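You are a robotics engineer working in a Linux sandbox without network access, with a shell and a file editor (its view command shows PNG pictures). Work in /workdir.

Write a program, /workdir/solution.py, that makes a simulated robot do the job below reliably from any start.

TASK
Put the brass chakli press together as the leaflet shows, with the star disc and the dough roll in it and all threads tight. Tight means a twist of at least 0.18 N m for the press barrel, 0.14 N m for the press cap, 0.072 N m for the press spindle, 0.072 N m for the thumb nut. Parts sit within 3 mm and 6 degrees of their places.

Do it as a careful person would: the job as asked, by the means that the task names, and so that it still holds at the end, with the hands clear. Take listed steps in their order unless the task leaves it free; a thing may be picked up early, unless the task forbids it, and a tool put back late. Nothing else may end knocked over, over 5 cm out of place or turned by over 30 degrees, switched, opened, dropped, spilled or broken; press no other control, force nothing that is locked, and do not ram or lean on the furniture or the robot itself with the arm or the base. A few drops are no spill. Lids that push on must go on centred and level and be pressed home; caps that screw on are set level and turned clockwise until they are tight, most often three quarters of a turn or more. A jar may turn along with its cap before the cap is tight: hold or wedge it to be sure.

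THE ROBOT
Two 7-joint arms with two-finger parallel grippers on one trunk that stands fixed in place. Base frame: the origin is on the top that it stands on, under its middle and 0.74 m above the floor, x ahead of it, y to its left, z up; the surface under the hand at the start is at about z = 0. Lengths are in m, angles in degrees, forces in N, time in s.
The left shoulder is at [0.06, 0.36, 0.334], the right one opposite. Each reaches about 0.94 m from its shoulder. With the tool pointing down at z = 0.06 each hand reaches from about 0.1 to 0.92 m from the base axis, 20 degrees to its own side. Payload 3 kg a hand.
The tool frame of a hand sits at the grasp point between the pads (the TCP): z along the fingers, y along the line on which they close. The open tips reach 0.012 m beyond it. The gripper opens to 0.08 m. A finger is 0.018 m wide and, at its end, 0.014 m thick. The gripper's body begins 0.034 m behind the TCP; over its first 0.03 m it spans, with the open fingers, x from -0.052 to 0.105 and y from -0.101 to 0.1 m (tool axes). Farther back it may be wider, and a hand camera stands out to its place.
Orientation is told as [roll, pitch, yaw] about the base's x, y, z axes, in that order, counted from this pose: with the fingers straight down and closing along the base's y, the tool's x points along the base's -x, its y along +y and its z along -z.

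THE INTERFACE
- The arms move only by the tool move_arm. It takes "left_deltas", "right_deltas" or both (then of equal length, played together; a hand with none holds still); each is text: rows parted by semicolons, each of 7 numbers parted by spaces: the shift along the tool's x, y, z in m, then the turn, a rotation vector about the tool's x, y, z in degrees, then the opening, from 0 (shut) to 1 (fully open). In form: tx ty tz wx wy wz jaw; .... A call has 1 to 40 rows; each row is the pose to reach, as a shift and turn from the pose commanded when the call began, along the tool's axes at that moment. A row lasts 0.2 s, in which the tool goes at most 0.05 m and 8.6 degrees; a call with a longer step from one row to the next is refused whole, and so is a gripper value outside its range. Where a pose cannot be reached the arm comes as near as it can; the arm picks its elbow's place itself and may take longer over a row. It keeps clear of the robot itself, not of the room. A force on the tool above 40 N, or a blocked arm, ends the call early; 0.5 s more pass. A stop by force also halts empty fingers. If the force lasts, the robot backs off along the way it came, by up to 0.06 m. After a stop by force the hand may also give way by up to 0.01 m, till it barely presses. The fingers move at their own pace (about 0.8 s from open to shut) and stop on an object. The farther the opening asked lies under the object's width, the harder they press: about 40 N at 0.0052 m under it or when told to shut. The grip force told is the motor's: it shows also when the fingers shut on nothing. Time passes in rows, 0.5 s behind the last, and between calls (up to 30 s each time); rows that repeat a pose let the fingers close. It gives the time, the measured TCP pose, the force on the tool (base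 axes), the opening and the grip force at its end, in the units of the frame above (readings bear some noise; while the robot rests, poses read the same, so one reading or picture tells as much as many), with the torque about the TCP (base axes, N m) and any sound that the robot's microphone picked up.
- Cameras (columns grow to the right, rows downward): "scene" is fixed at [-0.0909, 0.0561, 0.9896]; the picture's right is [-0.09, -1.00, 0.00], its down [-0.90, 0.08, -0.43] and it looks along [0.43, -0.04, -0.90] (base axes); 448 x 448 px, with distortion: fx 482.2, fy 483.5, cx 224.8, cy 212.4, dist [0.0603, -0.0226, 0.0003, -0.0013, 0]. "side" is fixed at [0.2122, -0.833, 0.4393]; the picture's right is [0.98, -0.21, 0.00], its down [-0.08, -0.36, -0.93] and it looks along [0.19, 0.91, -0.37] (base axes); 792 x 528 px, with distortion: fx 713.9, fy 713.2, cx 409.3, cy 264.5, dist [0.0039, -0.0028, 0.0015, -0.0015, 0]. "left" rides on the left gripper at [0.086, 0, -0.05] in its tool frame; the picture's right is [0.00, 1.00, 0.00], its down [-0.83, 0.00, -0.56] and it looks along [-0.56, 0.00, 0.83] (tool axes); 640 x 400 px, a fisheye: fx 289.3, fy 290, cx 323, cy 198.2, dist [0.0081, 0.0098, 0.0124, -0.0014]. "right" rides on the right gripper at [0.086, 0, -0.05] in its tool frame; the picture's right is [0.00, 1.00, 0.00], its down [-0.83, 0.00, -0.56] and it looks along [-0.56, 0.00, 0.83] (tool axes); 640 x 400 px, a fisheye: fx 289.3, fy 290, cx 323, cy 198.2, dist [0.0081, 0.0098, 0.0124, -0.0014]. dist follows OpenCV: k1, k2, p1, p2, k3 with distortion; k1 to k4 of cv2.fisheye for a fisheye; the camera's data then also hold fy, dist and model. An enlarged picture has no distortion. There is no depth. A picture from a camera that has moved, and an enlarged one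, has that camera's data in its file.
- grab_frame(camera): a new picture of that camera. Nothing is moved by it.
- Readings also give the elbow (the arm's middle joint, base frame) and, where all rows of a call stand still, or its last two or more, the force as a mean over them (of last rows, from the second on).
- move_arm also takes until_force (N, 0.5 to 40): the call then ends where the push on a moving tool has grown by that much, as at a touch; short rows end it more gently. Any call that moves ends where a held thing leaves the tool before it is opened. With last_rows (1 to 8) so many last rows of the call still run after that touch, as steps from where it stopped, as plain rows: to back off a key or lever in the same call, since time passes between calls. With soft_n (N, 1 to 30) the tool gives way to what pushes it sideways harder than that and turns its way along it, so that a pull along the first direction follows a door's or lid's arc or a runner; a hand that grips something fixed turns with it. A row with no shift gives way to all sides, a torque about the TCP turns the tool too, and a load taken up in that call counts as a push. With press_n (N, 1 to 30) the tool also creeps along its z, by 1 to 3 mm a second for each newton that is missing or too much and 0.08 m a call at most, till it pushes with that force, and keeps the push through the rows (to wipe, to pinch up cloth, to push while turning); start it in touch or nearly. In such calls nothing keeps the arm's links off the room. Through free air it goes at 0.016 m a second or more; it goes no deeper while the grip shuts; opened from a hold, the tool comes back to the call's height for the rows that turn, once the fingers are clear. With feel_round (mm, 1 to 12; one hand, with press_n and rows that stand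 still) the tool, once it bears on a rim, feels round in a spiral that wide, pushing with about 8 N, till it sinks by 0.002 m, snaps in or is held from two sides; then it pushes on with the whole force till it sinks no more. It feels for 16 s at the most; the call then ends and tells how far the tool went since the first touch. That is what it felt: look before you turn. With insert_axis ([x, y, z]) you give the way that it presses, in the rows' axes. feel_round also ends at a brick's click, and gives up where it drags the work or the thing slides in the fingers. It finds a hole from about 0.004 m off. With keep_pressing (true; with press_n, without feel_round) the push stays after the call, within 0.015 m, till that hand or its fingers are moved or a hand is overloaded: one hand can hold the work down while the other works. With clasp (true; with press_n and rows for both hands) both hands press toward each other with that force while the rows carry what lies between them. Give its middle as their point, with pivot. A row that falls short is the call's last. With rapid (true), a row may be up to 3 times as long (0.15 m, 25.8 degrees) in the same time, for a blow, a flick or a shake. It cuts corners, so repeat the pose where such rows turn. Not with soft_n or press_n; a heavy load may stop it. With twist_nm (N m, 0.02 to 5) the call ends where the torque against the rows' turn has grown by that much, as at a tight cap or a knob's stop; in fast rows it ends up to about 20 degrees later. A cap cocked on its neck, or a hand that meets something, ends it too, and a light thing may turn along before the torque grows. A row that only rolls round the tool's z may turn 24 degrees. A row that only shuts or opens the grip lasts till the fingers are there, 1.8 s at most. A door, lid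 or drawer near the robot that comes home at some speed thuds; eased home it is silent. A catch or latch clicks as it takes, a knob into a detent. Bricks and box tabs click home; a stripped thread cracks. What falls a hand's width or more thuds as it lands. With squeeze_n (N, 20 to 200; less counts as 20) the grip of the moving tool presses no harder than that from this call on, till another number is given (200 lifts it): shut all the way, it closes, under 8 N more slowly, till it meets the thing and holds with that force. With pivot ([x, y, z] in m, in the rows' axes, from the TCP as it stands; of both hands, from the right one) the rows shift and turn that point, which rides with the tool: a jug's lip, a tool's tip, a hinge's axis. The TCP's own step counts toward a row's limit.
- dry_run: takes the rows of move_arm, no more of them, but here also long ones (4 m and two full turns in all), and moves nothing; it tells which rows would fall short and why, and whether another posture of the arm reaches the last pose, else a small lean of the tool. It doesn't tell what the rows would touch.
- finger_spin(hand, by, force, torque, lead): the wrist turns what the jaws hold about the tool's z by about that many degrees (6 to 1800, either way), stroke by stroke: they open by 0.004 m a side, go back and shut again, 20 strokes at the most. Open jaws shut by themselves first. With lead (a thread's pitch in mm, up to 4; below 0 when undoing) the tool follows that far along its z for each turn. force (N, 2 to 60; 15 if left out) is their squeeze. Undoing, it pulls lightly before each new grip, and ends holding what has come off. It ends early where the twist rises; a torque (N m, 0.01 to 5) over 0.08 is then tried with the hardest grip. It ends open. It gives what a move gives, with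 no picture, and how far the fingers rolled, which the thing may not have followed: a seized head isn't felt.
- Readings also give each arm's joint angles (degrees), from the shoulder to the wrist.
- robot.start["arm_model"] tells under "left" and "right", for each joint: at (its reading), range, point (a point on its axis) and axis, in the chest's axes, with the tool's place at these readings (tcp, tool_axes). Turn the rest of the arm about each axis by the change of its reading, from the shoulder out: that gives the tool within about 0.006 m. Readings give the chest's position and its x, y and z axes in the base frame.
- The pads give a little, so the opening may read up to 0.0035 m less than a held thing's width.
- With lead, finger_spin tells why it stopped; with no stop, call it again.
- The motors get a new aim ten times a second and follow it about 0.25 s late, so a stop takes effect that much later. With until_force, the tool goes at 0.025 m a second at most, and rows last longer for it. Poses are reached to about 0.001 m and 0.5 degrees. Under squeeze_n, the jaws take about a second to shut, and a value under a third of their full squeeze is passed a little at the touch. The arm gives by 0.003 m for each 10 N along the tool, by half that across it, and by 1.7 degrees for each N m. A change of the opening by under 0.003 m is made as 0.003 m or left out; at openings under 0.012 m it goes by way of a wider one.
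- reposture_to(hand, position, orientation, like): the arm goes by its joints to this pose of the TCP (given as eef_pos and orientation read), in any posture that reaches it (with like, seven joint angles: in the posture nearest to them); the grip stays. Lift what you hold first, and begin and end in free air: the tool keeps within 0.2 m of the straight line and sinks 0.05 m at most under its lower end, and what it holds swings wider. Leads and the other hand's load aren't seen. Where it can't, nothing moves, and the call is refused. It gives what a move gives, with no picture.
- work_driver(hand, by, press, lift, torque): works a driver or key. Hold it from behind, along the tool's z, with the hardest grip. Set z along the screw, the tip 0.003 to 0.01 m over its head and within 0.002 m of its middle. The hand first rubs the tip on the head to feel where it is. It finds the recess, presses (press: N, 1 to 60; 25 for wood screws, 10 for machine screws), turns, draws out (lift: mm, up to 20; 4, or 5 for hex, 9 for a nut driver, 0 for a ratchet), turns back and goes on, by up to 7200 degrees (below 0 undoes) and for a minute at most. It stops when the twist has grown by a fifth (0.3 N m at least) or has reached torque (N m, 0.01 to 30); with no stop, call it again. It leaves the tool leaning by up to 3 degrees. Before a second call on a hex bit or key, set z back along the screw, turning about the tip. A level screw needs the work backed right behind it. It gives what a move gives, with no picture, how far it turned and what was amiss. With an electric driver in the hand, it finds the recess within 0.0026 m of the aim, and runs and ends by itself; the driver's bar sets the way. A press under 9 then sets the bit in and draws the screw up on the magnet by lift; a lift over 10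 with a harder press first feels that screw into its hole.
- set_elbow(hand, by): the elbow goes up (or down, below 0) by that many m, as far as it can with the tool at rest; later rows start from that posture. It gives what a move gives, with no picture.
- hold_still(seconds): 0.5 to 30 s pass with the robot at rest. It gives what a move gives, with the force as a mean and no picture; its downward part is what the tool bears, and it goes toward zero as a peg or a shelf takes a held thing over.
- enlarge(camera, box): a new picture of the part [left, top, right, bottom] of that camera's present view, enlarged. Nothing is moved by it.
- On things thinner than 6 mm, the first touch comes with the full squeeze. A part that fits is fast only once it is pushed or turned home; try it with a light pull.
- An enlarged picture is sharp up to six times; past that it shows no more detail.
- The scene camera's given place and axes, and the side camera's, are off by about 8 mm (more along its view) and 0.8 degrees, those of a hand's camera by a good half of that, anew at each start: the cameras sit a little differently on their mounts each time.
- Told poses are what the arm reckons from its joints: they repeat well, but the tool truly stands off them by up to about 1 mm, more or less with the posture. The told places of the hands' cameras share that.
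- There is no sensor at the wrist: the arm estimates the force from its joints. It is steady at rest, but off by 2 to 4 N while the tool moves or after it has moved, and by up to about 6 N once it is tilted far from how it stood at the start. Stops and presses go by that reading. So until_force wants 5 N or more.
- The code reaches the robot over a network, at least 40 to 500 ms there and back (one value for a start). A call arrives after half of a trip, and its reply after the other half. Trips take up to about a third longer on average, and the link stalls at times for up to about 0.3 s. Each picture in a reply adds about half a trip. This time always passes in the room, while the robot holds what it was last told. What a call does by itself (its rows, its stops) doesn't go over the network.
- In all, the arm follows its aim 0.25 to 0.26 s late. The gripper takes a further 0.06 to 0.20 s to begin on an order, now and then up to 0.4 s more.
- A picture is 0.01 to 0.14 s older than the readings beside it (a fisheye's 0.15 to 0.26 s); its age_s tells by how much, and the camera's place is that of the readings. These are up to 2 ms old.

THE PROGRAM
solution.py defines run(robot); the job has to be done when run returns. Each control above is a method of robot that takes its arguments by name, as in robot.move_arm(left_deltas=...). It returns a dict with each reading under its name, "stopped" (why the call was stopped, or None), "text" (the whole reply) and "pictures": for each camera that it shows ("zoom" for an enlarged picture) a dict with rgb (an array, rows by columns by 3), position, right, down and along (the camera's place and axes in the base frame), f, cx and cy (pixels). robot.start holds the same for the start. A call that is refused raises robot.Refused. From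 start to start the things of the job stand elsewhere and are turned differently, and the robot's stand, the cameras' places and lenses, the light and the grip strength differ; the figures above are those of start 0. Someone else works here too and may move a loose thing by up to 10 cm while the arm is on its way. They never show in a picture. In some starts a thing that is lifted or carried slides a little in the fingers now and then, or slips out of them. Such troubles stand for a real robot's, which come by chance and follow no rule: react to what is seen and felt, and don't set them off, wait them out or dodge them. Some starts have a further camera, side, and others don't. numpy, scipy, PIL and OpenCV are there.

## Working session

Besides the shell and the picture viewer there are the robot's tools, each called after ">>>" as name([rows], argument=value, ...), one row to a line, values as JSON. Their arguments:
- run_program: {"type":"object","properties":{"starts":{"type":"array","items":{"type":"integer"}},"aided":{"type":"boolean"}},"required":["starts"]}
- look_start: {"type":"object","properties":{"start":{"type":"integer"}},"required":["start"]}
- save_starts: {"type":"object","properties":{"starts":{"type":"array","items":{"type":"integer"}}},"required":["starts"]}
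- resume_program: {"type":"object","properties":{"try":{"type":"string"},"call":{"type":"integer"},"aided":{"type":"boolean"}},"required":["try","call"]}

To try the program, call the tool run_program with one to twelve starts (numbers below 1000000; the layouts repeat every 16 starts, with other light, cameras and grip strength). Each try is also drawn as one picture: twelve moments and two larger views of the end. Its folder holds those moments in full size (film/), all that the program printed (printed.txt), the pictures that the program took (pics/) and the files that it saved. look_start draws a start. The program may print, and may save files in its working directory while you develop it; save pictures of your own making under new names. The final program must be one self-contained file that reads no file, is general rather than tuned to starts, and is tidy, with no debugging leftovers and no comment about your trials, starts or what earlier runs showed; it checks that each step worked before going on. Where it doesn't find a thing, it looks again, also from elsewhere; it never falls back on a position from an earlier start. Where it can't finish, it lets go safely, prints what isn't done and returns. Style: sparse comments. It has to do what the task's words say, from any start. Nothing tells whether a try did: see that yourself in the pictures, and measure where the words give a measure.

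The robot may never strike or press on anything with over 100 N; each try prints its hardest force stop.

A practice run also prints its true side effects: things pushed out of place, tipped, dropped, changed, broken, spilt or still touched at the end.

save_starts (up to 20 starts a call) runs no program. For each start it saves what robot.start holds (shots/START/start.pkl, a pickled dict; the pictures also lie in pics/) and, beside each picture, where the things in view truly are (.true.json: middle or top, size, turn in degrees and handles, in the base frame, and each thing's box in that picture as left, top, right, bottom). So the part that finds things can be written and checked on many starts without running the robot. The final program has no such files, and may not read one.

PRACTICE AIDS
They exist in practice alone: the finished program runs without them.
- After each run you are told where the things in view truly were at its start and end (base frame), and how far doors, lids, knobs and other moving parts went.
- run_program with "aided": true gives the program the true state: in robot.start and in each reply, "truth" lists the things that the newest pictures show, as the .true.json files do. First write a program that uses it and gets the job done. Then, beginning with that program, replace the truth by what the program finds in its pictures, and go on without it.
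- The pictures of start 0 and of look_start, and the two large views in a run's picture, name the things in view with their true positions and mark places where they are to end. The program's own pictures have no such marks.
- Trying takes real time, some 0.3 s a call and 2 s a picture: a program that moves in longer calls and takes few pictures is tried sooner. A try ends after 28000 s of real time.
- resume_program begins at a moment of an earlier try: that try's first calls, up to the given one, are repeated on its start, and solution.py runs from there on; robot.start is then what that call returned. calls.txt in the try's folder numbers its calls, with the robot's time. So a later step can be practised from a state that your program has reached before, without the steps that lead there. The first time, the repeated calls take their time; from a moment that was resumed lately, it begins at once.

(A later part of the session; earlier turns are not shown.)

```bash
cd /workdir && cat src/d_shapes.py src/e_vision.py
```

```text
# ---------------------------------------------------------------- the things

def lathe(*profile, x=0.0, sides=60):
    """A convex turned piece from (radius, height) pairs in mm."""
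    a = np.linspace(0, 2 * np.pi, sides, endpoint=False)
    rings = [np.column_stack([x + r * np.cos(a), r * np.sin(a), np.full(sides, z)]) for r, z in profile]
    return np.vstack(rings) * MM, True


def slab(corners, low, high, rounding=0.0):
    a = np.linspace(0, 2 * np.pi, 24 if rounding else 1, endpoint=False)
    rim = (np.array(corners)[:, None] + rounding * np.column_stack([np.cos(a), np.sin(a)])).reshape(-1, 2)
    rim = cv2.convexHull(rim.astype(np.float32))[:, 0]
    return np.vstack([np.column_stack([rim, np.full(len(rim), z)]) for z in (low, high)]) * MM, False


def oblong(x, y):
    return [(x, y), (-x, y), (-x, -y), (x, -y)]


class Shape:
    """A union of convex pieces. Its origin is the middle of its foot and z is its axis.

    With bright, only so many of the pieces have a colour whose edge can be told.
    """

    def __init__(self, name, pieces, middle, bore=(), tint="brass", turned=True, members=(), bright=None):
        self.name, self.tint, self.turned, self.solids = name, tint, turned, pieces
        self.members, self.bright = (self, *members), bright
        self.pieces = [points for points, _ in pieces]
        self.bore = [points for points, _ in bore]
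        self.points = np.vstack(self.pieces)
        self.middle = np.array(middle) * MM
        self.height = self.points[:, 2].max()
        self.reach = norm(self.points - self.middle).max()
        self.blocks = [((p.max(0) + p.min(0)) / 2, (p.max(0) - p.min(0)) / 2, is_round) for p, is_round in pieces]

    def distance(self, points, pieces=None):
        nearest = np.inf
        for centre, half, is_round in self.blocks[:pieces]:
            d = np.abs(points - centre)
            if is_round:
                d, half = np.stack([np.hypot(d[..., 0], d[..., 1]), d[..., 2]], axis=-1), half[1:]
            d = d - half
            nearest = np.minimum(nearest, norm(np.maximum(d, 0)) + np.minimum(d.max(axis=-1), 0))
        return nearest

    def rests(self):
        """The poses in which it lies still on the plane z = 0, with its middle over the origin."""
        found = []
        tilts = np.arange(0.0, 360.0, 1.0)
        heights = np.array([-apply(turn(EX, t), self.points - self.middle)[:, 2].min() for t in tilts])
        for k, tilt in enumerate(tilts):
            around = heights[np.arange(k - 8, k + 9) % len(tilts)]
            if heights[k] <= around.min() and min(around[0], around[-1]) > heights[k] + 0.05 * MM:
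                if tilt <= 180 or not self.turned:
                    found.append(shift(z=heights[k]) @ turn(EX, tilt) @ pose(-self.middle))
        return found


RING = Shape("ring", [lathe((28.4, 0), (29, 0.6), (29, 13.4), (28.4, 14))], (0, 0, 6),
             bore=[lathe((19, 0)), lathe((19, 3)), lathe((25.5, 13.5))])
RING_FACE = Shape("ring", [lathe((29, 13.4), (28.4, 14))], (0, 0, 6), bore=[lathe((19, 3))], tint="lit",
                  members=[RING])
DISC = Shape("star disc", [lathe((24, 0), (24, 2))], (0, 0, 1))
FULL_RING = Shape("ring", RING.solids, (0, 0, 6), members=[RING, DISC])
SPARE = Shape("spare disc", DISC.solids, (0, 0, 1))
BARREL = Shape("barrel", [lathe((24.6, 0), (25, 8), (25, 82), (24.6, 90))], (0, 0, 45))
BORE = 22 * MM
DOUGH = Shape("dough roll", [lathe((17.5, 0), (19.5, 2.6), (20.4, 25), (19.5, 47.3), (17.8, 49.6))],
              (0, 0, 25), tint="dough")
PISTON = Shape("piston", [lathe((21.5, 0), (21.5, 2.4), (7, 4)), lathe((7, 4), (7, 31.5), (6, 32.5), sides=36)],
               (0, 0, 8.5))
CAP = Shape("cap", [lathe((29, 0), (29, 11.5), (27.5, 13)), lathe((11, 13), (11, 27), sides=36)], (0, 0, 11))
SPINDLE_HEAD = [lathe((9, 70), (9, 82), sides=36), lathe((4.96, 82), (4.96, 94), sides=24),
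                lathe((3, 94), (3, 101), (2, 102.5), sides=24)]
SPINDLE = Shape("spindle", [lathe((4.9, 0), (4.9, 70), sides=24), *SPINDLE_HEAD], (0, 0, 56))
KNOB_PIECE = lathe((6, 8), (8.3, 13.5), (9, 37), (8.3, 40.5), (6, 43), x=60, sides=36)
CRANK = Shape("crank", [slab([(x, side * y) for side in (-1, 1) for x, y in ((-5, 6.4), (11, 6), (62, 2.4))], 0, 8, 5),
                        lathe((9.9, 8), (9.9, 11.2), (9.1, 12), sides=36), KNOB_PIECE], (28, 0, 7),
              turned=False, bright=2)
KNOB = Shape("knob", [KNOB_PIECE], (60, 0, 25), members=[CRANK])
NUT = Shape("thumb nut", [lathe((8, 0), (8, 4.2), sides=36), lathe((11.5, 4.2), (11.5, 12.8), (8.9, 17), sides=36)],
            (0, 0, 9.5))

BOARD = Shape("board", [slab(oblong(100, 95), 0, 8, 15)], (0, 0, 4), tint="white", turned=False)
HOLDER = Shape("holder", [lathe((17, 0), (15, 36))], (0, 0, 18), tint="white")
PEDESTAL = Shape("pedestal", [lathe((14, 0), (14, 14))], (0, 0, 7), tint="white")
LEAFLET = Shape("leaflet", [(np.array([(x, y, z) for y in (-0.21, 0.21)
                                       for x, z in ((0, 0), (0.193, 0), (0.19, 0.265))]), False)],
                (96, 0, 0), tint="white", turned=False)
LEAFLET_SLOPE = unit((-0.265, 0, 0.187))


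def stack(parts):
    """One shape for parts that stand on a common axis, given with the heights of their feet."""
    solids = [(points + (0, 0, height), is_round) for shape, height in parts
              for points, is_round in shape.solids[:shape.bright]]
    top = max(points[:, 2].max() for points, _ in solids)
    shapes = [shape for shape, _ in parts]
    return Shape("press", solids, (0, 0, top / 2 / MM), turned=CRANK not in shapes, members=[*shapes, DISC, DOUGH, PISTON])


@dataclass(eq=False)
class Thing:
    shape: Shape
    where: np.ndarray
    quality: float = 0.0

    @property
    def middle(self):
        return apply(self.where, self.shape.middle)

    @property
    def points(self):
        return apply(self.where, self.shape.points)

    @property
    def top(self):
        return self.points[:, 2].max()

    def moved(self, change):
        return replace(self, where=change @ self.where)

    def spun(self, degrees):
        return replace(self, where=self.where @ turn(EZ, degrees))

    def turned(self, axis, degrees):
        return self.moved(pose(self.middle) @ turn(axis, degrees) @ pose(-self.middle))

    def distance(self, points):
        local = apply(inverse(self.where), points)
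        d = self.shape.distance(local)
        return np.maximum(d, local @ LEAFLET_SLOPE) if self.shape is LEAFLET else d


# ---------------------------------------------------------------- seeing

def ramp(x, low, high):
    return np.clip((x - low) / (high - low), 0, 1)


def hues(rgb):
    """Yellowness, which wood and white share and brass exceeds, and depth of colour."""
    red, green, blue = np.moveaxis(np.log(cv2.GaussianBlur(rgb.astype(np.float32), (0, 0), 0.7) + 5), -1, 0)
    return 2 * green - red - blue, red - blue


def learn_colours(hand, views):
    upper = np.vstack([v.rgb[:len(v.rgb) * 3 // 5] for v in views])
    yellow, deep = (h[upper.max(axis=2) > 35] for h in hues(upper))
    bright = upper.min(axis=2)[upper.max(axis=2) > 35]
    white = np.median(deep[bright > np.percentile(bright, 93)])
    hand.colours = np.median(yellow), white, np.percentile(deep[deep > white + 0.3], 70)


def likeness(view, tint):
    """For each pixel, how much it looks like brass, dough, the crank's knob or a white board."""
    if not view.maps:
        plain, white, wood = view.hand.colours
        yellow, deep = hues(view.rgb)
        yellow, light = yellow - plain, view.rgb[..., :2].min(axis=2)
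        glare = light > np.clip(1.3 * np.percentile(light, 95), 205, 247)
        brass = np.maximum(ramp(yellow, 0.12, 0.4), ramp(deep - wood, 0.3, 0.6) * ramp(yellow, -0.45, -0.3))
        brass[glare] = np.maximum(brass[glare], 0.6)
        knob = ramp(-cv2.GaussianBlur(yellow, (0, 0), 1.2), 0.1, 0.22) * ramp(deep - white, 0.25, 0.45)
        glow = view.rgb[..., 1] - view.rgb[..., 2].astype(np.float32)
        pale = ramp(deep - white, 0.36, 0.14) * (1 - brass)
        maps = {"lit": ramp(glow, 0, np.median(glow[brass > 0.9]) + 1 if brass.max() > 0.9 else 80),
                "brass": brass, "dough": ramp(yellow, 0.08, 0.3), "knob": knob, "white": pale,
                "bare": np.maximum(pale, brass)}
        view.maps.update({key: np.uint8(255 * value) for key, value in maps.items()})
    return view.maps[tint]


def sample(picture, pixels):
    flat = np.clip(pixels, -1e4, 1e4).astype(np.float32).reshape(-1, 2)
    padded = np.zeros((-(-len(flat) // 256) * 256 + 256, 2), np.float32)
    padded[:len(flat)] = flat
    values = cv2.remap(picture, padded.reshape(-1, 256, 2), None, cv2.INTER_LINEAR, borderMode=cv2.BORDER_REPLICATE)
    return values.reshape(len(padded), -1)[:len(flat)].reshape(pixels.shape[:-1] + picture.shape[2:]) / np.float32(255)


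def hand_boxes(gap):
    """The fingers and the palm, as boxes (low corner, high corner) in the tool's frame."""
    boxes = [((-0.034, -0.103, -0.11), (0.034, 0.103, -0.0335))]
    for x, y, z in (((0.0098, (-0.001, 0.0145), (-0.009, 0.0125))), (0.0105, (0.002, 0.021), (-0.02, -0.005)),
                    (0.0115, (0.0, 0.028), (-0.036, -0.018))):
        boxes += [((-x, gap / 2 + y[0], z[0]), (x, gap / 2 + y[1], z[1])),
                  ((-x, -gap / 2 - y[1], z[0]), (x, -gap / 2 - y[0], z[1]))]
    return np.array(boxes)


def pierces(eye, points, boxes):
    rays = points - eye
    slowness = 1 / np.where(np.abs(rays) < 1e-9, 1e-9, rays)
    hit = np.zeros(len(points), bool)
    for low, high in boxes:
        a, b = (low - eye) * slowness, (high - eye) * slowness
        enter, leave = np.minimum(a, b).max(axis=1), np.maximum(a, b).min(axis=1)
        hit |= (enter < leave) & (leave > 0) & (enter < 1)
    return hit


def hidden(view, points):
    """Which points the robot itself hides from a view."""
    eye = view.camera[:3, 3]
    to_tool = inverse(view.tool)
    hit = pierces(apply(to_tool, eye), apply(to_tool, points), hand_boxes(view.gap))
    length = norm(points - eye)
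    rays = (points - eye) / length[:, None]
    centres, radii = view.shades[:, :3] - eye, view.shades[:, 3]
    ahead = (centres @ view.camera[:3, 2] > 0) & (norm(centres) > radii)
    for centre, radius in zip(centres[ahead], radii[ahead]):
        along = rays @ centre
        hit |= (along > 0) & (along < length) & (centre @ centre - along ** 2 < radius ** 2)
    return hit


def hull(points, view, camera):
    pixels = view.project(points, camera)
    order = cv2.convexHull(pixels.astype(np.float32), returnPoints=False)[:, 0]
    order = np.append(order, order[0])
    sides = np.diff(pixels[order], axis=0)
    return points[order], pixels[order][:-1], unit(sides[:, ::-1] * (1, -1)), norm(sides)


def outside(pixels, corners, normals):
    return (pixels @ normals.T - np.sum(corners * normals, axis=1)).max(axis=1)


def masks(view, shape):
    """The silhouettes of the other known things, against which no edge can be told."""
    pieces = [apply(t.where, piece) for t in view.others if t.shape not in shape.members for piece in t.shape.pieces]
    return [hull(piece, view, view.camera)[1:3] for piece in pieces
            if np.all((piece - view.camera[:3, 3]) @ view.camera[:3, 2] > 0.01)
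            and view.inside(view.project(piece), -len(view.rgb) // 4).any()]


def outline(shape, where, view, camera, count, covers=()):
    """Points on the visible silhouette of a shape, their pixels and outward normals."""
    solids = [hull(apply(where, piece), view, camera) for piece in shape.pieces]
    bores = [hull(apply(where, loop), view, camera) for loop in shape.bore]
    spacing = max(sum(h[3].sum() for h in solids) / count, 1.0)
    found = []
    for group, sign in ((solids, 1), (bores, -1)):
        for own in group[:shape.bright]:
            corners, _, normals, lengths = own
            ends = np.cumsum(lengths)
            along = np.arange(min(spacing, ends[-1]) / 2, ends[-1], spacing)
            k = np.searchsorted(ends, along)
            points = corners[k + 1] + ((ends[k] - along) / lengths[k])[:, None] * (corners[k] - corners[k + 1])
            pixels = view.project(points, camera)
            keep = view.inside(pixels, 4)
            for other in group:
                if other is not own:
                    keep &= sign * outside(pixels + 0.3 * sign * normals[k], *other[1:3]) > 0
            found.append(np.hstack([points, pixels, sign * normals[k]])[keep])
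    found = np.vstack(found)
    for cover in covers:
        found = found[outside(found[:, 3:5], *cover) > 2]
    found = found[~hidden(view, found[:, :3]) & ((found[:, :3] - camera[:3, 3]) @ camera[:3, 2] > 0.02)]
    return found[:, :3], found[:, 3:5], found[:, 5:]


def find_edges(view, tint, pixels, normals, reach):
    """Along each normal: how far out the thing's edge lies, in pixels, and how clear it is."""
    stride = max(reach / 10, 0.7)
    width = 3
    offsets = stride * np.arange(-np.ceil(reach / stride) - width + 0.5, np.ceil(reach / stride) + width)
    profile = sample(likeness(view, tint), pixels[:, None] + offsets[:, None] * normals[:, None])
    total = np.pad(np.cumsum(profile, axis=1), ((0, 0), (1, 0)))
    drop = (2 * total[:, width:-width] - total[:, :-2 * width] - total[:, 2 * width:]) / width
    places = offsets[width - 1:-width] + stride / 2
    best = np.argmax(drop * np.exp(-0.4 * (places / reach) ** 2), axis=1)
    rows = np.arange(len(pixels))
    edge, clarity = places[best], ramp(drop[rows, best], 0.15, 0.55)
    if stride < 1.5:
        fine = np.arange(-4, 4.1, 0.5)
        colours = sample(view.rgb, pixels[:, None] + (edge[:, None] + fine)[..., None] * normals[:, None])
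        slope = norm(colours[:, 3:] - colours[:, :-3])
        middles = (fine[3:] + fine[:-3]) / 2
        peak = np.argmax(slope * np.exp(-0.5 * (middles / 1.8) ** 2), axis=1)
        near = np.abs(middles - middles[peak][:, None]) < 1.1
        weight = near * np.maximum(slope - 0.5 * slope[rows, peak][:, None], 0) + 1e-9
        edge = edge + weight @ middles / weight.sum(axis=1)
        clarity = clarity * (0.25 + 0.75 * ramp(slope[rows, peak], 0.015, 0.06))
    return edge, clarity


def fit(thing, views, reaches, slack=(0.03, 30.0), wobble=0.3 * MM, count=120, calibrate=False):
    """Moves a thing till its outline meets the edges in all views.

    slack tells how far it may shift (m) and turn (degrees), in all or for each of the base's axes;
    wobble how far each camera may stand off its told place. With calibrate, the mount moves too.
    """
    shape, where = thing.shape, thing.where
    covers = [masks(view, shape) for view in views]
    sigma = np.concatenate([np.broadcast_to(slack[0], 3), np.radians(np.broadcast_to(slack[1], 3)),
                            np.full(3, 0.008), np.full(3, 0.015), np.full(3 * len(views), wobble)])
    if not calibrate:
        sigma[6:12] = 1e-8
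    moved = np.zeros(len(sigma))
    support = seen = 0.0
    for reach in reaches:
        middle = apply(where, shape.middle)
        rows, misses, weights, scales, allowed = [], [], [], [], []
        for k, view in enumerate(views):
            camera = pose(moved[12 + 3 * k:15 + 3 * k]) @ view.camera
            scale = view.f / norm(middle - camera[:3, 3])
            points, pixels, normals = outline(shape, where, view, camera, count, covers[k])
            if len(points) < 5:
                continue
            span = max(reach * scale, 2.5)
            miss, clarity = find_edges(view, shape.tint, pixels, normals, span)
            local = apply(inverse(camera), points)
            pull = view.f / local[:, 2:] * np.column_stack([normals, -np.sum(normals * local[:, :2], 1) / local[:, 2]])
            world = pull @ camera[:3, :3].T
            row = np.zeros((len(points), len(sigma)))
            push = -world @ camera[:3, :3]
            row[:, :12] = np.hstack([world, np.cross(points - middle, world),
                                     push, np.cross(local, push)])
            row[:, 12 + 3 * k:15 + 3 * k] = -world
            rows.append(row), misses.append(miss), weights.append(clarity)
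            scales.append(np.full(len(points), max(0.3 * span, 0.8)))
            allowed.append(np.full(len(points), max(0.5 * span, 0.6 * MM * scale, 1.3)))
        if not rows:
            return Thing(shape, where, 0.0)
        rows, misses, weights, scales = (np.concatenate(part) for part in (rows, misses, weights, scales))
        rows, step = rows * sigma, np.zeros(len(sigma))
        for tightness in (2.0, 1.0, 0.7):
            agree = 1 / (1 + ((misses - rows @ step) / (tightness * scales)) ** 2) ** 2
            weighted = rows.T * (weights * agree * 40 / count / scales ** 2)
            step = np.linalg.solve(weighted @ rows + np.eye(len(sigma)), weighted @ misses - moved / sigma)
        support = np.sum((weights > 0.2) * (np.abs(misses - rows @ step) < np.concatenate(allowed)))
        seen = len(misses)
        step *= sigma
        moved += step
        where = pose(middle) @ twist(step[:6]) @ pose(-middle) @ where
        if calibrate:
            views[0].hand.mount = views[0].hand.mount @ twist(step[6:12])
    return Thing(shape, where, support / max(seen, 0.3 * count))


COARSE = np.array([9, 7, 5, 4, 3, 2, 1.5]) * MM
FINE = np.array([4, 3, 2, 1.4, 1, 0.7, 0.5, 0.4]) * MM


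def open_centre(disc, views):
    """How much of a disc's middle is cut out."""
    a = np.linspace(0, 2 * np.pi, 16, endpoint=False)
    spots = apply(disc.where, [(r * np.cos(b), r * np.sin(b), DISC.height / 2) for r in (2 * MM, 4 * MM) for b in a])
    values = [sample(likeness(v, "brass"), v.project(spots)).mean() for v in views
              if v.inside(v.project(spots)).all() and not hidden(v, spots).any()]
    return 1 - np.median(values) if values else 0.0


def bead_lead(barrel, views):
    """By how many times the shading is rougher at the barrel's upper end, where the bead belongs."""
    roughness = np.full(2, 0.003)
    for view in views:
        eye = apply(inverse(barrel.where), view.camera[:3, 3])
        around = np.arctan2(eye[1], eye[0]) + np.radians(np.arange(-50, 51, 4))[:, None]
        band = np.arange(10.5, 21, 0.5)
        for end, heights in enumerate((band, 90 - band)):
            spots = np.stack(np.broadcast_arrays(25 * np.cos(around), 25 * np.sin(around), heights), axis=-1) * MM
            shade = sample(cv2.GaussianBlur(view.rgb, (0, 0), 1), view.project(apply(barrel.where, spots)))
            shade = cv2.blur(np.log(shade.sum(axis=-1) + 0.05), (1, 5))
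            roughness[end] += np.median(np.abs(shade[:, 4:] - 2 * shade[:, 2:-2] + shade[:, :-4]).mean(axis=1))
    return roughness[1] / roughness[0]


def contrast(view, starts, ends):
    """How clearly the picture changes across each of some straight edges."""
    a, b = view.project(starts), view.project(ends)
    along = a[..., None, :] + np.linspace(0.1, 0.9, 12)[:, None] * (b - a)[..., None, :]
    width = max(1.5, 0.25 * MM * view.f / norm(np.mean(starts.reshape(-1, 3), axis=0) - view.camera[:3, 3]))
    across = width * unit((b - a)[..., ::-1] * (1, -1))[..., None, :]
    near, far = (np.log(sample(view.rgb, along + side * across) + 0.03) for side in (-1, 1))
    return np.sqrt(norm((near - far).mean(axis=-2)))


def rim_height(views, mouth, radius, heights):
    """The height at which a round edge shows best down the barrel, whose mouth is at the given point."""
    offsets = np.vstack([np.zeros(3), ring_of(6, 0.8 * MM), ring_of(8, 1.5 * MM)])
    rims = np.array([ring_of(16, radius, z) for z in heights])[:, None] + offsets[:, None] + mouth * (1, 1, 0)
    score = 0
    for view in views:
        eye = view.camera[:3, 3]
        crossing = eye + (rims - eye) * (mouth[2] - eye[2]) / (rims[..., 2:] - eye[2])
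        shown = norm(crossing - mouth) < BORE - 1 * MM
        shown &= np.roll(shown, 1, axis=2)
        edges = contrast(view, rims, np.roll(rims, 1, axis=2))
        score = score + np.sum(edges * shown, axis=2) / np.maximum(shown.sum(axis=2), 5)
    return heights[score.max(axis=1).argmax()]


def find_star(views, centre):
    """The middle of the star's hole near the ring's centre, or None."""
    across = np.arange(-12, 12.1, 0.5)
    spots = centre + MM * np.stack(np.meshgrid(across, across, np.arange(2.0, 18.0, 0.5)), axis=-1).reshape(-1, 3)
    score = 0
    for view in views:
        brass, size = likeness(view, "brass"), view.f * MM / norm(centre - view.camera[:3, 3])
        wide, narrow = (sample(cv2.GaussianBlur(brass, (0, 0), s * size), view.project(spots)) for s in (7, 3.5))
        score = score + (wide - narrow) / len(views)
    best = spots[score.argmax()]
    around = np.mean([sample(likeness(v, "brass"), v.project(best + ring_of(24, 0.013))) for v in views])
    return best if score.max() > 0.15 and around > 0.6 else None
```

```bash
cd /workdir && cat dev/dbg.py dev/full.py dev/mk.sh dev/sum.sh dev/lg.sh dev/ed.py dev/offjob.py dev/t42.py dev/t40.py; nproc; ls runs* 2>/dev/null | tail -20; ls
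```

```text
# ---- development helpers (not part of the final program)
import pickle, time, os, sys
np.set_printoptions(precision=4, suppress=True, linewidth=220)
TRUTH = {}
CALLS = [0]
VIEWS = [0]
_call = Hand.call
def _logged(self, control, **a):
    CALLS[0] += 1
    try:
        r = _call(self, control, **a)
    except Trouble as e:
        log('   #%d %s REFUSED %s' % (CALLS[0], control, e)); raise
    for t in r.get('truth', []): TRUTH[t['name']] = t
    if control not in ('enlarge', 'dry_run'):
        opts = {k: v for k, v in a.items() if not k.endswith('deltas') and k not in ('hand', 'position', 'orientation', 'like')}
        last = [v.split('; ') for k, v in a.items() if k.endswith('deltas')]
        last = '%d rows to %s' % (len(last[0]), ' '.join('%g' % round(float(x), 4 if i < 3 else 2) for i, x in enumerate(last[0][-1].split()))) if last else ''
        log('   #%d %s %s %s -> %s' % (CALLS[0], control, last, opts or '', state(self, r)), quiet=True)
    elif control == 'dry_run':
        log('   #%d dry_run %s' % (CALLS[0], r['text']), quiet=True)
    return r
Hand.call = _logged
_STD = ('eef_pos', 'orientation', 'contact_force', 'wrist_torque', 'finger_gap', 'grip_force', 'joint angles', 'elbow', 'mean force')
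def state(h, r=None):
    L = h.readings; n = h.name
    extra = {k: v for k, v in (r or {}).items() if not k.endswith(_STD) and not k.startswith('chest') and 'joints allow' not in k and k not in ('time', 'text', 'truth', 'pictures', 'stopped')}
    extra = {k: str(v)[:150] for k, v in extra.items() if not k.startswith(('head pan', 'stopped', 'stops so', 'taken'))}
    return '%s t%.1f p%s o%s F%s Tz%.2f gap%.4f g%.0f q%s %s %s' % (n[0], L['time'], L[n+'_eef_pos'], L[n+'_orientation'], L[n+'_contact_force'], h.roll_torque, h.gap, L[n+'_grip_force'], [round(a) for a in L[n+'_joint angles']], ('STOP ' + L['stopped'].replace('the commanded pose', 'cmd')[8:120]) if L['stopped'] else '', extra or '')
def log(*a, quiet=True):
    with open('log.txt', 'a') as f: print(*a, file=f)
    if not quiet: print(*a)
_look = Hand.look
def _saved_look(self, *a, **k):
    v = _look(self, *a, **k); VIEWS[0] += 1; v.number = VIEWS[0]
    pickle.dump(dict(rgb=cv2.imencode('.png', v.rgb)[1], f=v.f, centre=v.centre, hand=self.name, mount=self.mount, tool=v.tool, gap=v.gap, shades=v.shades, others=[(t.shape.name, t.where) for t in v.others], colours=self.colours, joints=self.joints, truth=dict(TRUTH), call=CALLS[0]), open('v%03d.pkl' % VIEWS[0], 'wb'))
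    log('   #%d view %d' % (CALLS[0], VIEWS[0]))
    return v
Hand.look = _saved_look
def truth(name):
    return [t for n, t in TRUTH.items() if name in n and 'board' not in n and 'leaflet' not in n][0]
def make_hands(robot):
    for t in robot.start.get('truth', []): TRUTH[t['name']] = t
    readings = dict(robot.start)
    L, R = Hand(robot, 'left', readings), Hand(robot, 'right', readings)
    L.other, R.other = R, L
    return L, R
def best_q(h, T):
    q, s = h.arm.postures([T]); i = s[0].argmin()
    return q[0, i] if np.isfinite(s[0, i]) else None
SHAPES = {s.name: s for s in (RING, DISC, SPARE, BARREL, DOUGH, PISTON, CAP, SPINDLE, CRANK, NUT, BOARD, HOLDER, PEDESTAL, LEAFLET)}
def desc(t):
    return '%-10s foot %s lean %.1f axis %s head %.1f q %.2f' % (t.shape.name, np.round(t.where[:3, 3]*1000, 1), lean(t.where), np.round(t.where[:3, 2], 3), heading(t.where), t.quality)
def _pack(t): return None if t is None else (t.shape.name, t.where.copy(), t.quality)
def _unpack(p): return None if p is None else Thing(SHAPES[p[0]], p[1], p[2])
def checkpoint(job, name):
    job.hands[0].rest(); r = job.room
    d = dict(call=CALLS[0], views=VIEWS[0], busy=job.busy and job.busy.name, leaflet=_pack(r.leaflet), truth=dict(TRUTH),
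             lists={k: [_pack(t) for t in getattr(r, k)] for k in ('boards', 'stands', 'things', 'press')},
             extra={k: v for k, v in vars(job).items() if k not in ('hands', 'room', 'busy')},
             hands=[dict(mount=h.mount, colours=h.colours, opening=h.opening, load=_pack(h.load), arm=vars(h.arm), lens=h.lens, picture_size=h.picture_size, side=h.side) for h in job.hands])
    pickle.dump(d, open('state_%s.pkl' % name, 'wb')); log('CHECKPOINT', name, 'call', CALLS[0], 't', job.hands[0].readings['time'])
def restore(robot, run, name):
    d = pickle.load(open('/workdir/runs/%s/state_%s.pkl' % (run, name), 'rb'))
    job = Builder.__new__(Builder); readings = dict(robot.start); job.hands = []
    for n, hd in zip(HANDS, d['hands']):
        h = Hand.__new__(Hand); vars(h).update(hd); h.sunk = 0.0; h.robot, h.name, h.readings, h.load = robot, n, readings, _unpack(hd['load'])
        arm = Kinematics.__new__(Kinematics); vars(arm).update(hd['arm']); arm.link_of, arm.centres, arm.radii = arm._link_balls(); h.arm = arm; job.hands.append(h)
    job.hands[0].other, job.hands[1].other = job.hands[::-1]
    job.room = Room(job.hands); job.room.leaflet = _unpack(d['leaflet']); vars(job).update(d['extra'])
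    for k, v in d['lists'].items(): setattr(job.room, k, [_unpack(p) for p in v])
    job.busy = job.hands[HANDS.index(d['busy'])]; CALLS[0], VIEWS[0] = d['call'], d['views']; TRUTH.update(d['truth'])
    return job
def _trace(cls, name):
    f = getattr(cls, name)
    def g(self, *a, **k):
        t0 = time.process_time(); log('>> %s %s' % (name, ' '.join(getattr(getattr(x, 'shape', None), 'name', '') or getattr(x, 'name', '') for x in a)))
        try: r = f(self, *a, **k)
        except Trouble as e: log('<< %s TROUBLE %s' % (name, e)); raise
        out = [x for x in (r if isinstance(r, tuple) else (r,)) if isinstance(x, (Thing, Pick))]
        if name == 'measure_load': out = [a[0].load]
        if name == 'take_stock': out = self.room.things
        log('<< %s %.1fs %s' % (name, time.process_time()-t0, ('\n      ' if len(out) > 2 else ' | ').join(desc(x) if isinstance(x, Thing) else 'pick %s cost %.1f around %d slant %d open %.0f' % (x.hand.name, x.cost, x.grip.around, x.grip.slant, x.opening*1000) for x in out)))
        return r
    setattr(cls, name, g)
for _c in (Scout, Porter, Builder):
    for _n in [n for n, f in vars(_c).items() if callable(f) and n not in ('__init__', 'known', 'note', 'forget', 'holding', 'press_top', 'place_press', 'views_from', 'close_views', 'axis', 'foot', 'work_points', 'lower')]: _trace(_c, _n)
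_fit = fit
def fit(thing, views, *a, **k):
    r = _fit(thing, views, *a, **k)
    if sys._getframe(1).f_code.co_name not in ('refit', 'find_furniture', 'locate_press', '<genexpr>', '<listcomp>'): log('      fit(%s) %s' % (sys._getframe(1).f_code.co_name, desc(r)))
    return r
def tell(h, *names):
    h.call('grab_frame', camera='scene') if 0 else h.look(h.tool[:3, 3] - (0, 0, 0.03), 0.07)
    for n in names:
        t = truth(n); log('  truth', {k: v for k, v in t.items() if k not in ('size', 'box')}, quiet=False)
def truths():
    out = []
    for n, t in TRUTH.items():
        if 'board' in n or 'leaflet' in n or 'tilt' not in t: continue
        out.append('%s %s t%s z%s' % (n.replace('press ', ''), [round(1000*x) for x in t['centre'][:2]], t['tilt'], [round(1000*x) for x in t['foot_top_z']]))
    return ' | '.join(out)
_complete, _begin, _recover = Builder.complete, Builder.begin, Builder.recover
def complete(self, step):
    _complete(self, step); checkpoint(self, step.shape.name.split()[0]); log('TRUTH', truths())
def begin(self):
    _begin(self); checkpoint(self, 'known'); log('TRUTH', truths())
def recover(self, step):
    log('TRUTH', truths()); return _recover(self, step)
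Builder.complete, Builder.begin, Builder.recover = complete, begin, recover
def resume(robot, run, name):
    builder = restore(robot, run, name)
    try:
        for step in STEPS[len(builder.room.press) - 1:]: builder.complete(step)
        print('The press is together')
    except Trouble as trouble: print('Stopped', trouble)
    builder.finish()
#!/bin/bash
cd /workdir; cat src/*.py dev/dbg.py "$@" > solution.py; python3 -m py_compile solution.py && date
#!/bin/bash
# sum.sh RUN... : one screen per run
for r in "$@"; do echo "== $r"; grep -h "TROUBLE\|CHECKPOINT\|<< examine\|STOP.*force on the tool.*above\|sound" /workdir/runs/$r/log.txt | sed 's/axis \[[^]]*\]//; s/  */ /g' | awk '/TROUBLE/{k=$0; sub(/^<< [a-z_]* /,"",k); if(k==last) next; last=k} !/TROUBLE/{last=""} {print}' | cut -c1-150; done
#!/bin/bash
# lg.sh RUN [from-pattern] : compact log
sed -n "/${2:-.}/,\$p" /workdir/runs/$1/log.txt | sed "s/{'head pan, tilt': [^]]*\]}\?//; s/hold_still  {'seconds': 0.5}/rest/; s/move_arm //" | grep -v "grab_frame\|^<< lower\|^>>\| rest -> \| view [0-9]*$" | cut -c1-${3:-200}
def sub(f, a, b, n=1):
    f='/workdir/'+f; s=open(f).read(); assert a in s, (f,a); open(f,'w').write(s.replace(a,b,n))
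def cut(f, a, b, new):
    f='/workdir/'+f; s=open(f).read(); i=s.index(a); j=s.index(b,i) if b else len(s); open(f,'w').write(s[:i]+new+s[j:])
exec(open('/workdir/dev/off.py').read())
import os; os.chdir('/tmp')
exec(open('/workdir/dev/dbg.py').read().replace("def desc(t)","def desc_(t)"))
def offjob(run, name, **joints):
    robot=types.SimpleNamespace(start={}); job=restore(robot,run,name)
    for h in job.hands: setq(h, np.array(joints.get(h.name,PARKED),float))
    return job
def setq(h,q):
    T=h.arm.forward(q)[0]; h.readings.update({h.name+'_joint angles':q,h.name+'_eef_pos':T[:3,3],h.name+'_orientation':Rotation.from_matrix(T[:3,:3]@TOOL_DOWN).as_euler('xyz',degrees=True),h.name+'_finger_gap':h.opening})
def views_of(run,job,nums):
    V,H=load(run,nums,hands={h.name:h for h in job.hands}); return V
def show(ims,cols=2,size=800): mont(ims,'/workdir/dev/v.png',cols,size,1.0)
exec(open('/workdir/dev/offjob.py').read())
ims=[]
for run in ('032_start1','032_start2','032_start11'):
    for name in ('barrel','dough','piston'):
        d=pickle.load(open(f'/workdir/runs/{run}/state_{name}.pkl','rb')); job=offjob(run,name)
        V=views_of(run,job,[d['views']-1,d['views']]); v=V[0]
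        c=v.project(job.axis(0.08)); r=int(v.f*0.045/norm(job.axis(0.08)-v.camera[:3,3])); x,y=c.astype(int)
        ims.append(np.clip(v.rgb[max(0,y-r):y+r,max(0,x-r):x+r,::-1]*1.5,0,255).astype(np.uint8))
show(ims,3,300)
exec(open('/workdir/dev/offjob.py').read())
def why(room,hand,a,b):
    count = int(np.abs(b - a).max() / 2.5) + 2
    P=np.linspace(a,b,count); T=hand.arm.forward(P)
    print('  z',np.round(T[::max(1,count//12),2,3],3)); print('  tool',np.round(room.tool_clearance(T,hand.opening,hand.load)[::max(1,count//12)],3)); print('  arm',np.round(room.arm_clearance(hand,P)[::max(1,count//12)],3))
for run,name,shape,hn in (('032_start11','crank',NUT,0),('032_start1','dough',PISTON,0)):
    job=offjob(run,name); room=job.room; hand=job.hands[hn]; hand.opening=FULL_GAP
    print([desc(t) for t in room.things if t.shape is shape], job.axis(), {h.name:v for h,v in room.workers().items()})
    def vf(hand,postures,points,margin):
        for q in postures:
            print('goal',np.round(q),np.round(hand.arm.forward(q)[0,:3,3],3),'tool',room.tool_clearance(hand.arm.forward(q),hand.opening),'arm',room.arm_clearance(hand,q[None]))
            try: print('route',len(room.route(hand,q)))
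            except Trouble as e: print(e); why(room,hand,hand.joints,q)
            setq(hand,q)
    job.views_from=vf
    job.close_views(hand,job.known(shape))
2
030_start0
031_start10
031_start11
031_start12
031_start13
031_start14
031_start15
031_start4
031_start5
031_start6
031_start7
031_start8
031_start9
032_start1
032_start11
032_start2
032_start9
033_start9
034_start1
035_start1
__pycache__
dev
pics
runs
shots
solution.py
src
start0
```

```bash
cd /workdir; grep -l "slipped" runs/*/log.txt; for r in 032_start1 032_start2; do echo == $r; grep -n -B14 "REFUSED.*slipped" runs/$r/log.txt | grep -v " view \|>>" | cut -c1-210 | tail -42; done
```

```text
runs/023_start12/log.txt
runs/032_start1/log.txt
runs/032_start2/log.txt
== 032_start1
994-      fit(pick_up) spindle    foot [ 359.7 -149.5    7.8] lean 0.1 axis [ 0.001 -0.001  1.   ] head -0.0 q 0.73
995-      fit(pick_up) spindle    foot [ 359.8 -150.     8. ] lean 0.2 axis [0.001 0.003 1.   ] head -0.1 q 0.68
996-   #545 move_arm 9 rows to 0.0002 -0.0004 0.0404 -0.1 0 -0.01 0.42 {'until_force': 8.0} -> r t851.5 p[0.3601, -0.1502, 0.0968] o[-0.1, 0.2, 74.9] F[-0.4, 0.7, -0.8] Tz0.03 gap0.0344 g0 q[26, 1, 8, 162, -2, 
997-   #546 move_arm 4 rows to -0.0003 0.0003 0.0068 -0.1 0 -0.01 0.42 {'until_force': 8.0} -> r t852.9 p[0.3601, -0.15, 0.0895] o[-0.1, 0.2, 74.8] F[-1.2, 1.2, -0.3] Tz0.05 gap0.0344 g0 q[26, 3, 8, 162, -2, 15
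998-   #547 move_arm 2 rows to -0.0002 0.0003 0.0025 -0.09 0 -0.11 0.42 {'until_force': 8.0} -> r t853.9 p[0.3594, -0.1493, 0.0875] o[-0.1, 0.2, 74.9] F[-0.5, 0.7, -0.5] Tz-0.06 gap0.0344 g0 q[26, 3, 8, 162, -3
999-   #548 move_arm 1 rows to 0 0 0 0 0 0 0  -> r t855.1 p[0.3594, -0.1492, 0.0874] o[0.3, 0.5, 75.4] F[-1.1, 0.6, -0.5] Tz0.03 gap0.0167 g44 q[26, 3, 8, 162, -2, 16, -39]  
1000-   #549 move_arm 2 rows to 0.0001 0.0001 -0.012 0 0 0 0  -> r t856.0 p[0.3597, -0.1491, 0.1001] o[0.3, 0.5, 75.4] F[-0.7, 0.6, -1.4] Tz0.07 gap0.0170 g42 q[26, 1, 9, 162, -1, 18, -40]  
1001-   #550 move_arm 4 rows to 0.0005 0.0003 -0.058 0 0 0 0  -> r t857.4 p[0.3591, -0.1498, 0.1571] o[0.3, 0.5, 75.4] F[-1.8, -0.1, -3.7] Tz0.06 gap0.0164 g43 q[27, -11, 9, 162, 3, 30, -42]  
1002-<< pick_up 0.1s 
1003-<< fetch 0.6s 
1005-   #551 reposture_to   -> r t859.5 p[0.2956, 0.136, 0.2522] o[0.4, 0.4, 120.0] F[-1.6, -0.2, -0.7] Tz0.10 gap0.0164 g43 q[42, 6, 24, 124, -3, 51, -53]  
1006-   #552 hold_still  {'seconds': 0.5} -> r t860.6 p[0.2956, 0.1359, 0.2519] o[0.4, 0.4, 120.0] F[-1.7, -0.1, -0.7] Tz0.13 gap0.0164 g43 q[42, 6, 24, 124, -3, 51, -53]  
1008:   #554 reposture_to REFUSED the spindle slipped out of the hand
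== 032_start2
427-   #248 reposture_to   -> r t420.8 p[0.301, 0.2829, 0.1052] o[0.0, 0.2, 120.3] F[-0.8, -0.7, 1.7] Tz-0.06 gap0.0560 g0 q[58, 41, 13, 94, -12, 46, -44]  
428-   #249 hold_still  {'seconds': 0.5} -> r t422.1 p[0.3009, 0.2829, 0.1055] o[-0.1, 0.2, 120.2] F[-0.7, -0.7, 1.7] Tz-0.06 gap0.0560 g0 q[58, 41, 13, 94, -12, 46, -44]  
430-      fit(pick_up) dough roll foot [300.4 282.8   8. ] lean 0.3 axis [ 0.003 -0.005  1.   ] head 0.0 q 1.00
431-      fit(pick_up) dough roll foot [300.5 282.8   7.6] lean 0.0 axis [-0. -0.  1.] head 0.4 q 1.00
432-   #251 move_arm 9 rows to -0.0002 0.0004 0.0409 -0.1 -0.2 -0.2 0.69 {'until_force': 8.0} -> r t425.0 p[0.3003, 0.2828, 0.0644] o[-0.1, -0.2, 120.2] F[-2.2, -1.0, 0.6] Tz-0.08 gap0.0560 g0 q[59, 45, 12, 94,
433-   #252 move_arm 3 rows to 0.0001 -0.0001 0.0058 -0.1 0.2 -0.2 0.69 {'until_force': 8.0} -> r t426.4 p[0.3004, 0.2827, 0.059] o[-0.1, -0.2, 120.1] F[-0.9, -1.6, 0.8] Tz-0.01 gap0.0560 g0 q[59, 46, 12, 93, -
434-   #253 move_arm 3 rows to -0 -0.0002 0.0034 -0.1 0.2 -0.3 0.69 {'until_force': 8.0} -> r t427.7 p[0.3003, 0.2826, 0.0555] o[0.0, 0.3, 120.6] F[-1.7, -1.5, 0.8] Tz-0.10 gap0.0560 g0 q[59, 46, 12, 93, -13, 4
435-   #254 move_arm 1 rows to 0 0 0 0 0 0 0.46  -> r t429.1 p[0.3004, 0.2828, 0.0556] o[0.3, 0.1, 120.7] F[-1.4, -2.1, 2.1] Tz-0.09 gap0.0373 g1 q[59, 46, 12, 93, -13, 43, -44]  
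436-   #255 move_arm 2 rows to 0 0.0001 -0.012 0 0 0 0.46  -> r t430.2 p[0.3004, 0.2824, 0.0676] o[0.3, 0.2, 120.7] F[-1.5, -0.6, 1.3] Tz0.09 gap0.0373 g1 q[58, 45, 13, 93, -13, 44, -44]  
437-   #256 move_arm 4 rows to 0.0002 0.0003 -0.058 0 0 0 0.46  -> r t431.7 p[0.2999, 0.2828, 0.1255] o[0.3, 0.1, 120.7] F[-1.2, -0.7, -0.3] Tz-0.05 gap0.0372 g1 q[57, 39, 14, 94, -12, 49, -44]  
438-<< pick_up 0.1s 
439-<< fetch 0.8s 
441:   #257 reposture_to REFUSED the dough roll slipped out of the hand
--
506-<< plan_pick 0.5s dough roll foot [363.  285.4  29.2] lean 94.1 axis [-0.977 -0.2   -0.072] head -168.5 q 0.99 | pick right cost 4.6 around 0 slant 75 open 56
508-   #289 move_arm 1 rows to 0 0 0 0 0 0 0.71  -> r t493.0 p[0.3391, 0.2812, 0.1195] o[0.0, -0.2, -19.9] F[-0.9, 0.3, 1.3] Tz-0.03 gap0.0560 g0 q[71, 41, -5, 91, 4, 48, 84]  
509-   #290 reposture_to   -> r t494.8 p[0.317, 0.2759, 0.0742] o[-0.2, -19.2, 11.8] F[0.5, -1.1, 1.2] Tz-0.04 gap0.0560 g0 q[72, 41, -2, 101, -30, 31, 83]  
510-   #291 hold_still  {'seconds': 0.5} -> r t496.0 p[0.317, 0.2761, 0.0744] o[-0.2, -19.1, 11.6] F[0.5, -1.0, 1.3] Tz-0.02 gap0.0560 g0 q[72, 41, -2, 101, -29, 31, 83]  
512-      fit(pick_up) dough roll foot [363.4 285.7  29.3] lean 93.4 axis [-0.978 -0.2   -0.059] head -168.0 q 0.98
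513-      fit(pick_up) dough roll foot [363.1 285.5  29.3] lean 93.7 axis [-0.978 -0.2   -0.064] head -163.6 q 0.99
514-   #293 move_arm 9 rows to 0.0001 0.0001 0.0408 -0.49 0.44 0.09 0.71 {'until_force': 8.0} -> r t499.0 p[0.3295, 0.2786, 0.0359] o[0.3, -18.5, 11.5] F[0.0, -0.1, 0.8] Tz-0.04 gap0.0560 g0 q[71, 47, -3, 98, -
515-   #294 move_arm 4 rows to -0.0003 -0 0.0063 -0.03 -0.16 -0 0.71 {'until_force': 8.0} -> r t500.5 p[0.3321, 0.2791, 0.0299] o[0.2, -18.5, 11.4] F[-0.7, -0.6, 1.8] Tz-0.26 gap0.0560 g0 q[71, 48, -3, 97, -29,
516-   #295 move_arm 2 rows to 0.0001 0.0001 0.0027 -0.16 -0.15 -0.1 0.71 {'until_force': 8.0} -> r t501.7 p[0.3332, 0.2795, 0.0273] o[0.8, -19.0, 11.2] F[-0.7, -0.1, 1.2] Tz0.03 gap0.0560 g0 q[71, 48, -3, 97, 
517-   #296 move_arm 1 rows to 0 0 0 0 0 0 0.47  -> r t502.8 p[0.3331, 0.2794, 0.027] o[0.8, -19.0, 11.7] F[-1.2, -0.1, 1.4] Tz-0.07 gap0.0383 g1 q[71, 48, -3, 97, -30, 27, 83]  
518-   #297 move_arm 2 rows to -0.0039 0.0002 -0.0114 0 0 0 0.47  -> r t503.9 p[0.3325, 0.2797, 0.0395] o[0.8, -19.0, 11.8] F[-0.1, 0.2, 0.0] Tz0.08 gap0.0383 g1 q[71, 46, -3, 98, -30, 28, 82]  
519:   #298 move_arm REFUSED the dough roll slipped out of the hand
```

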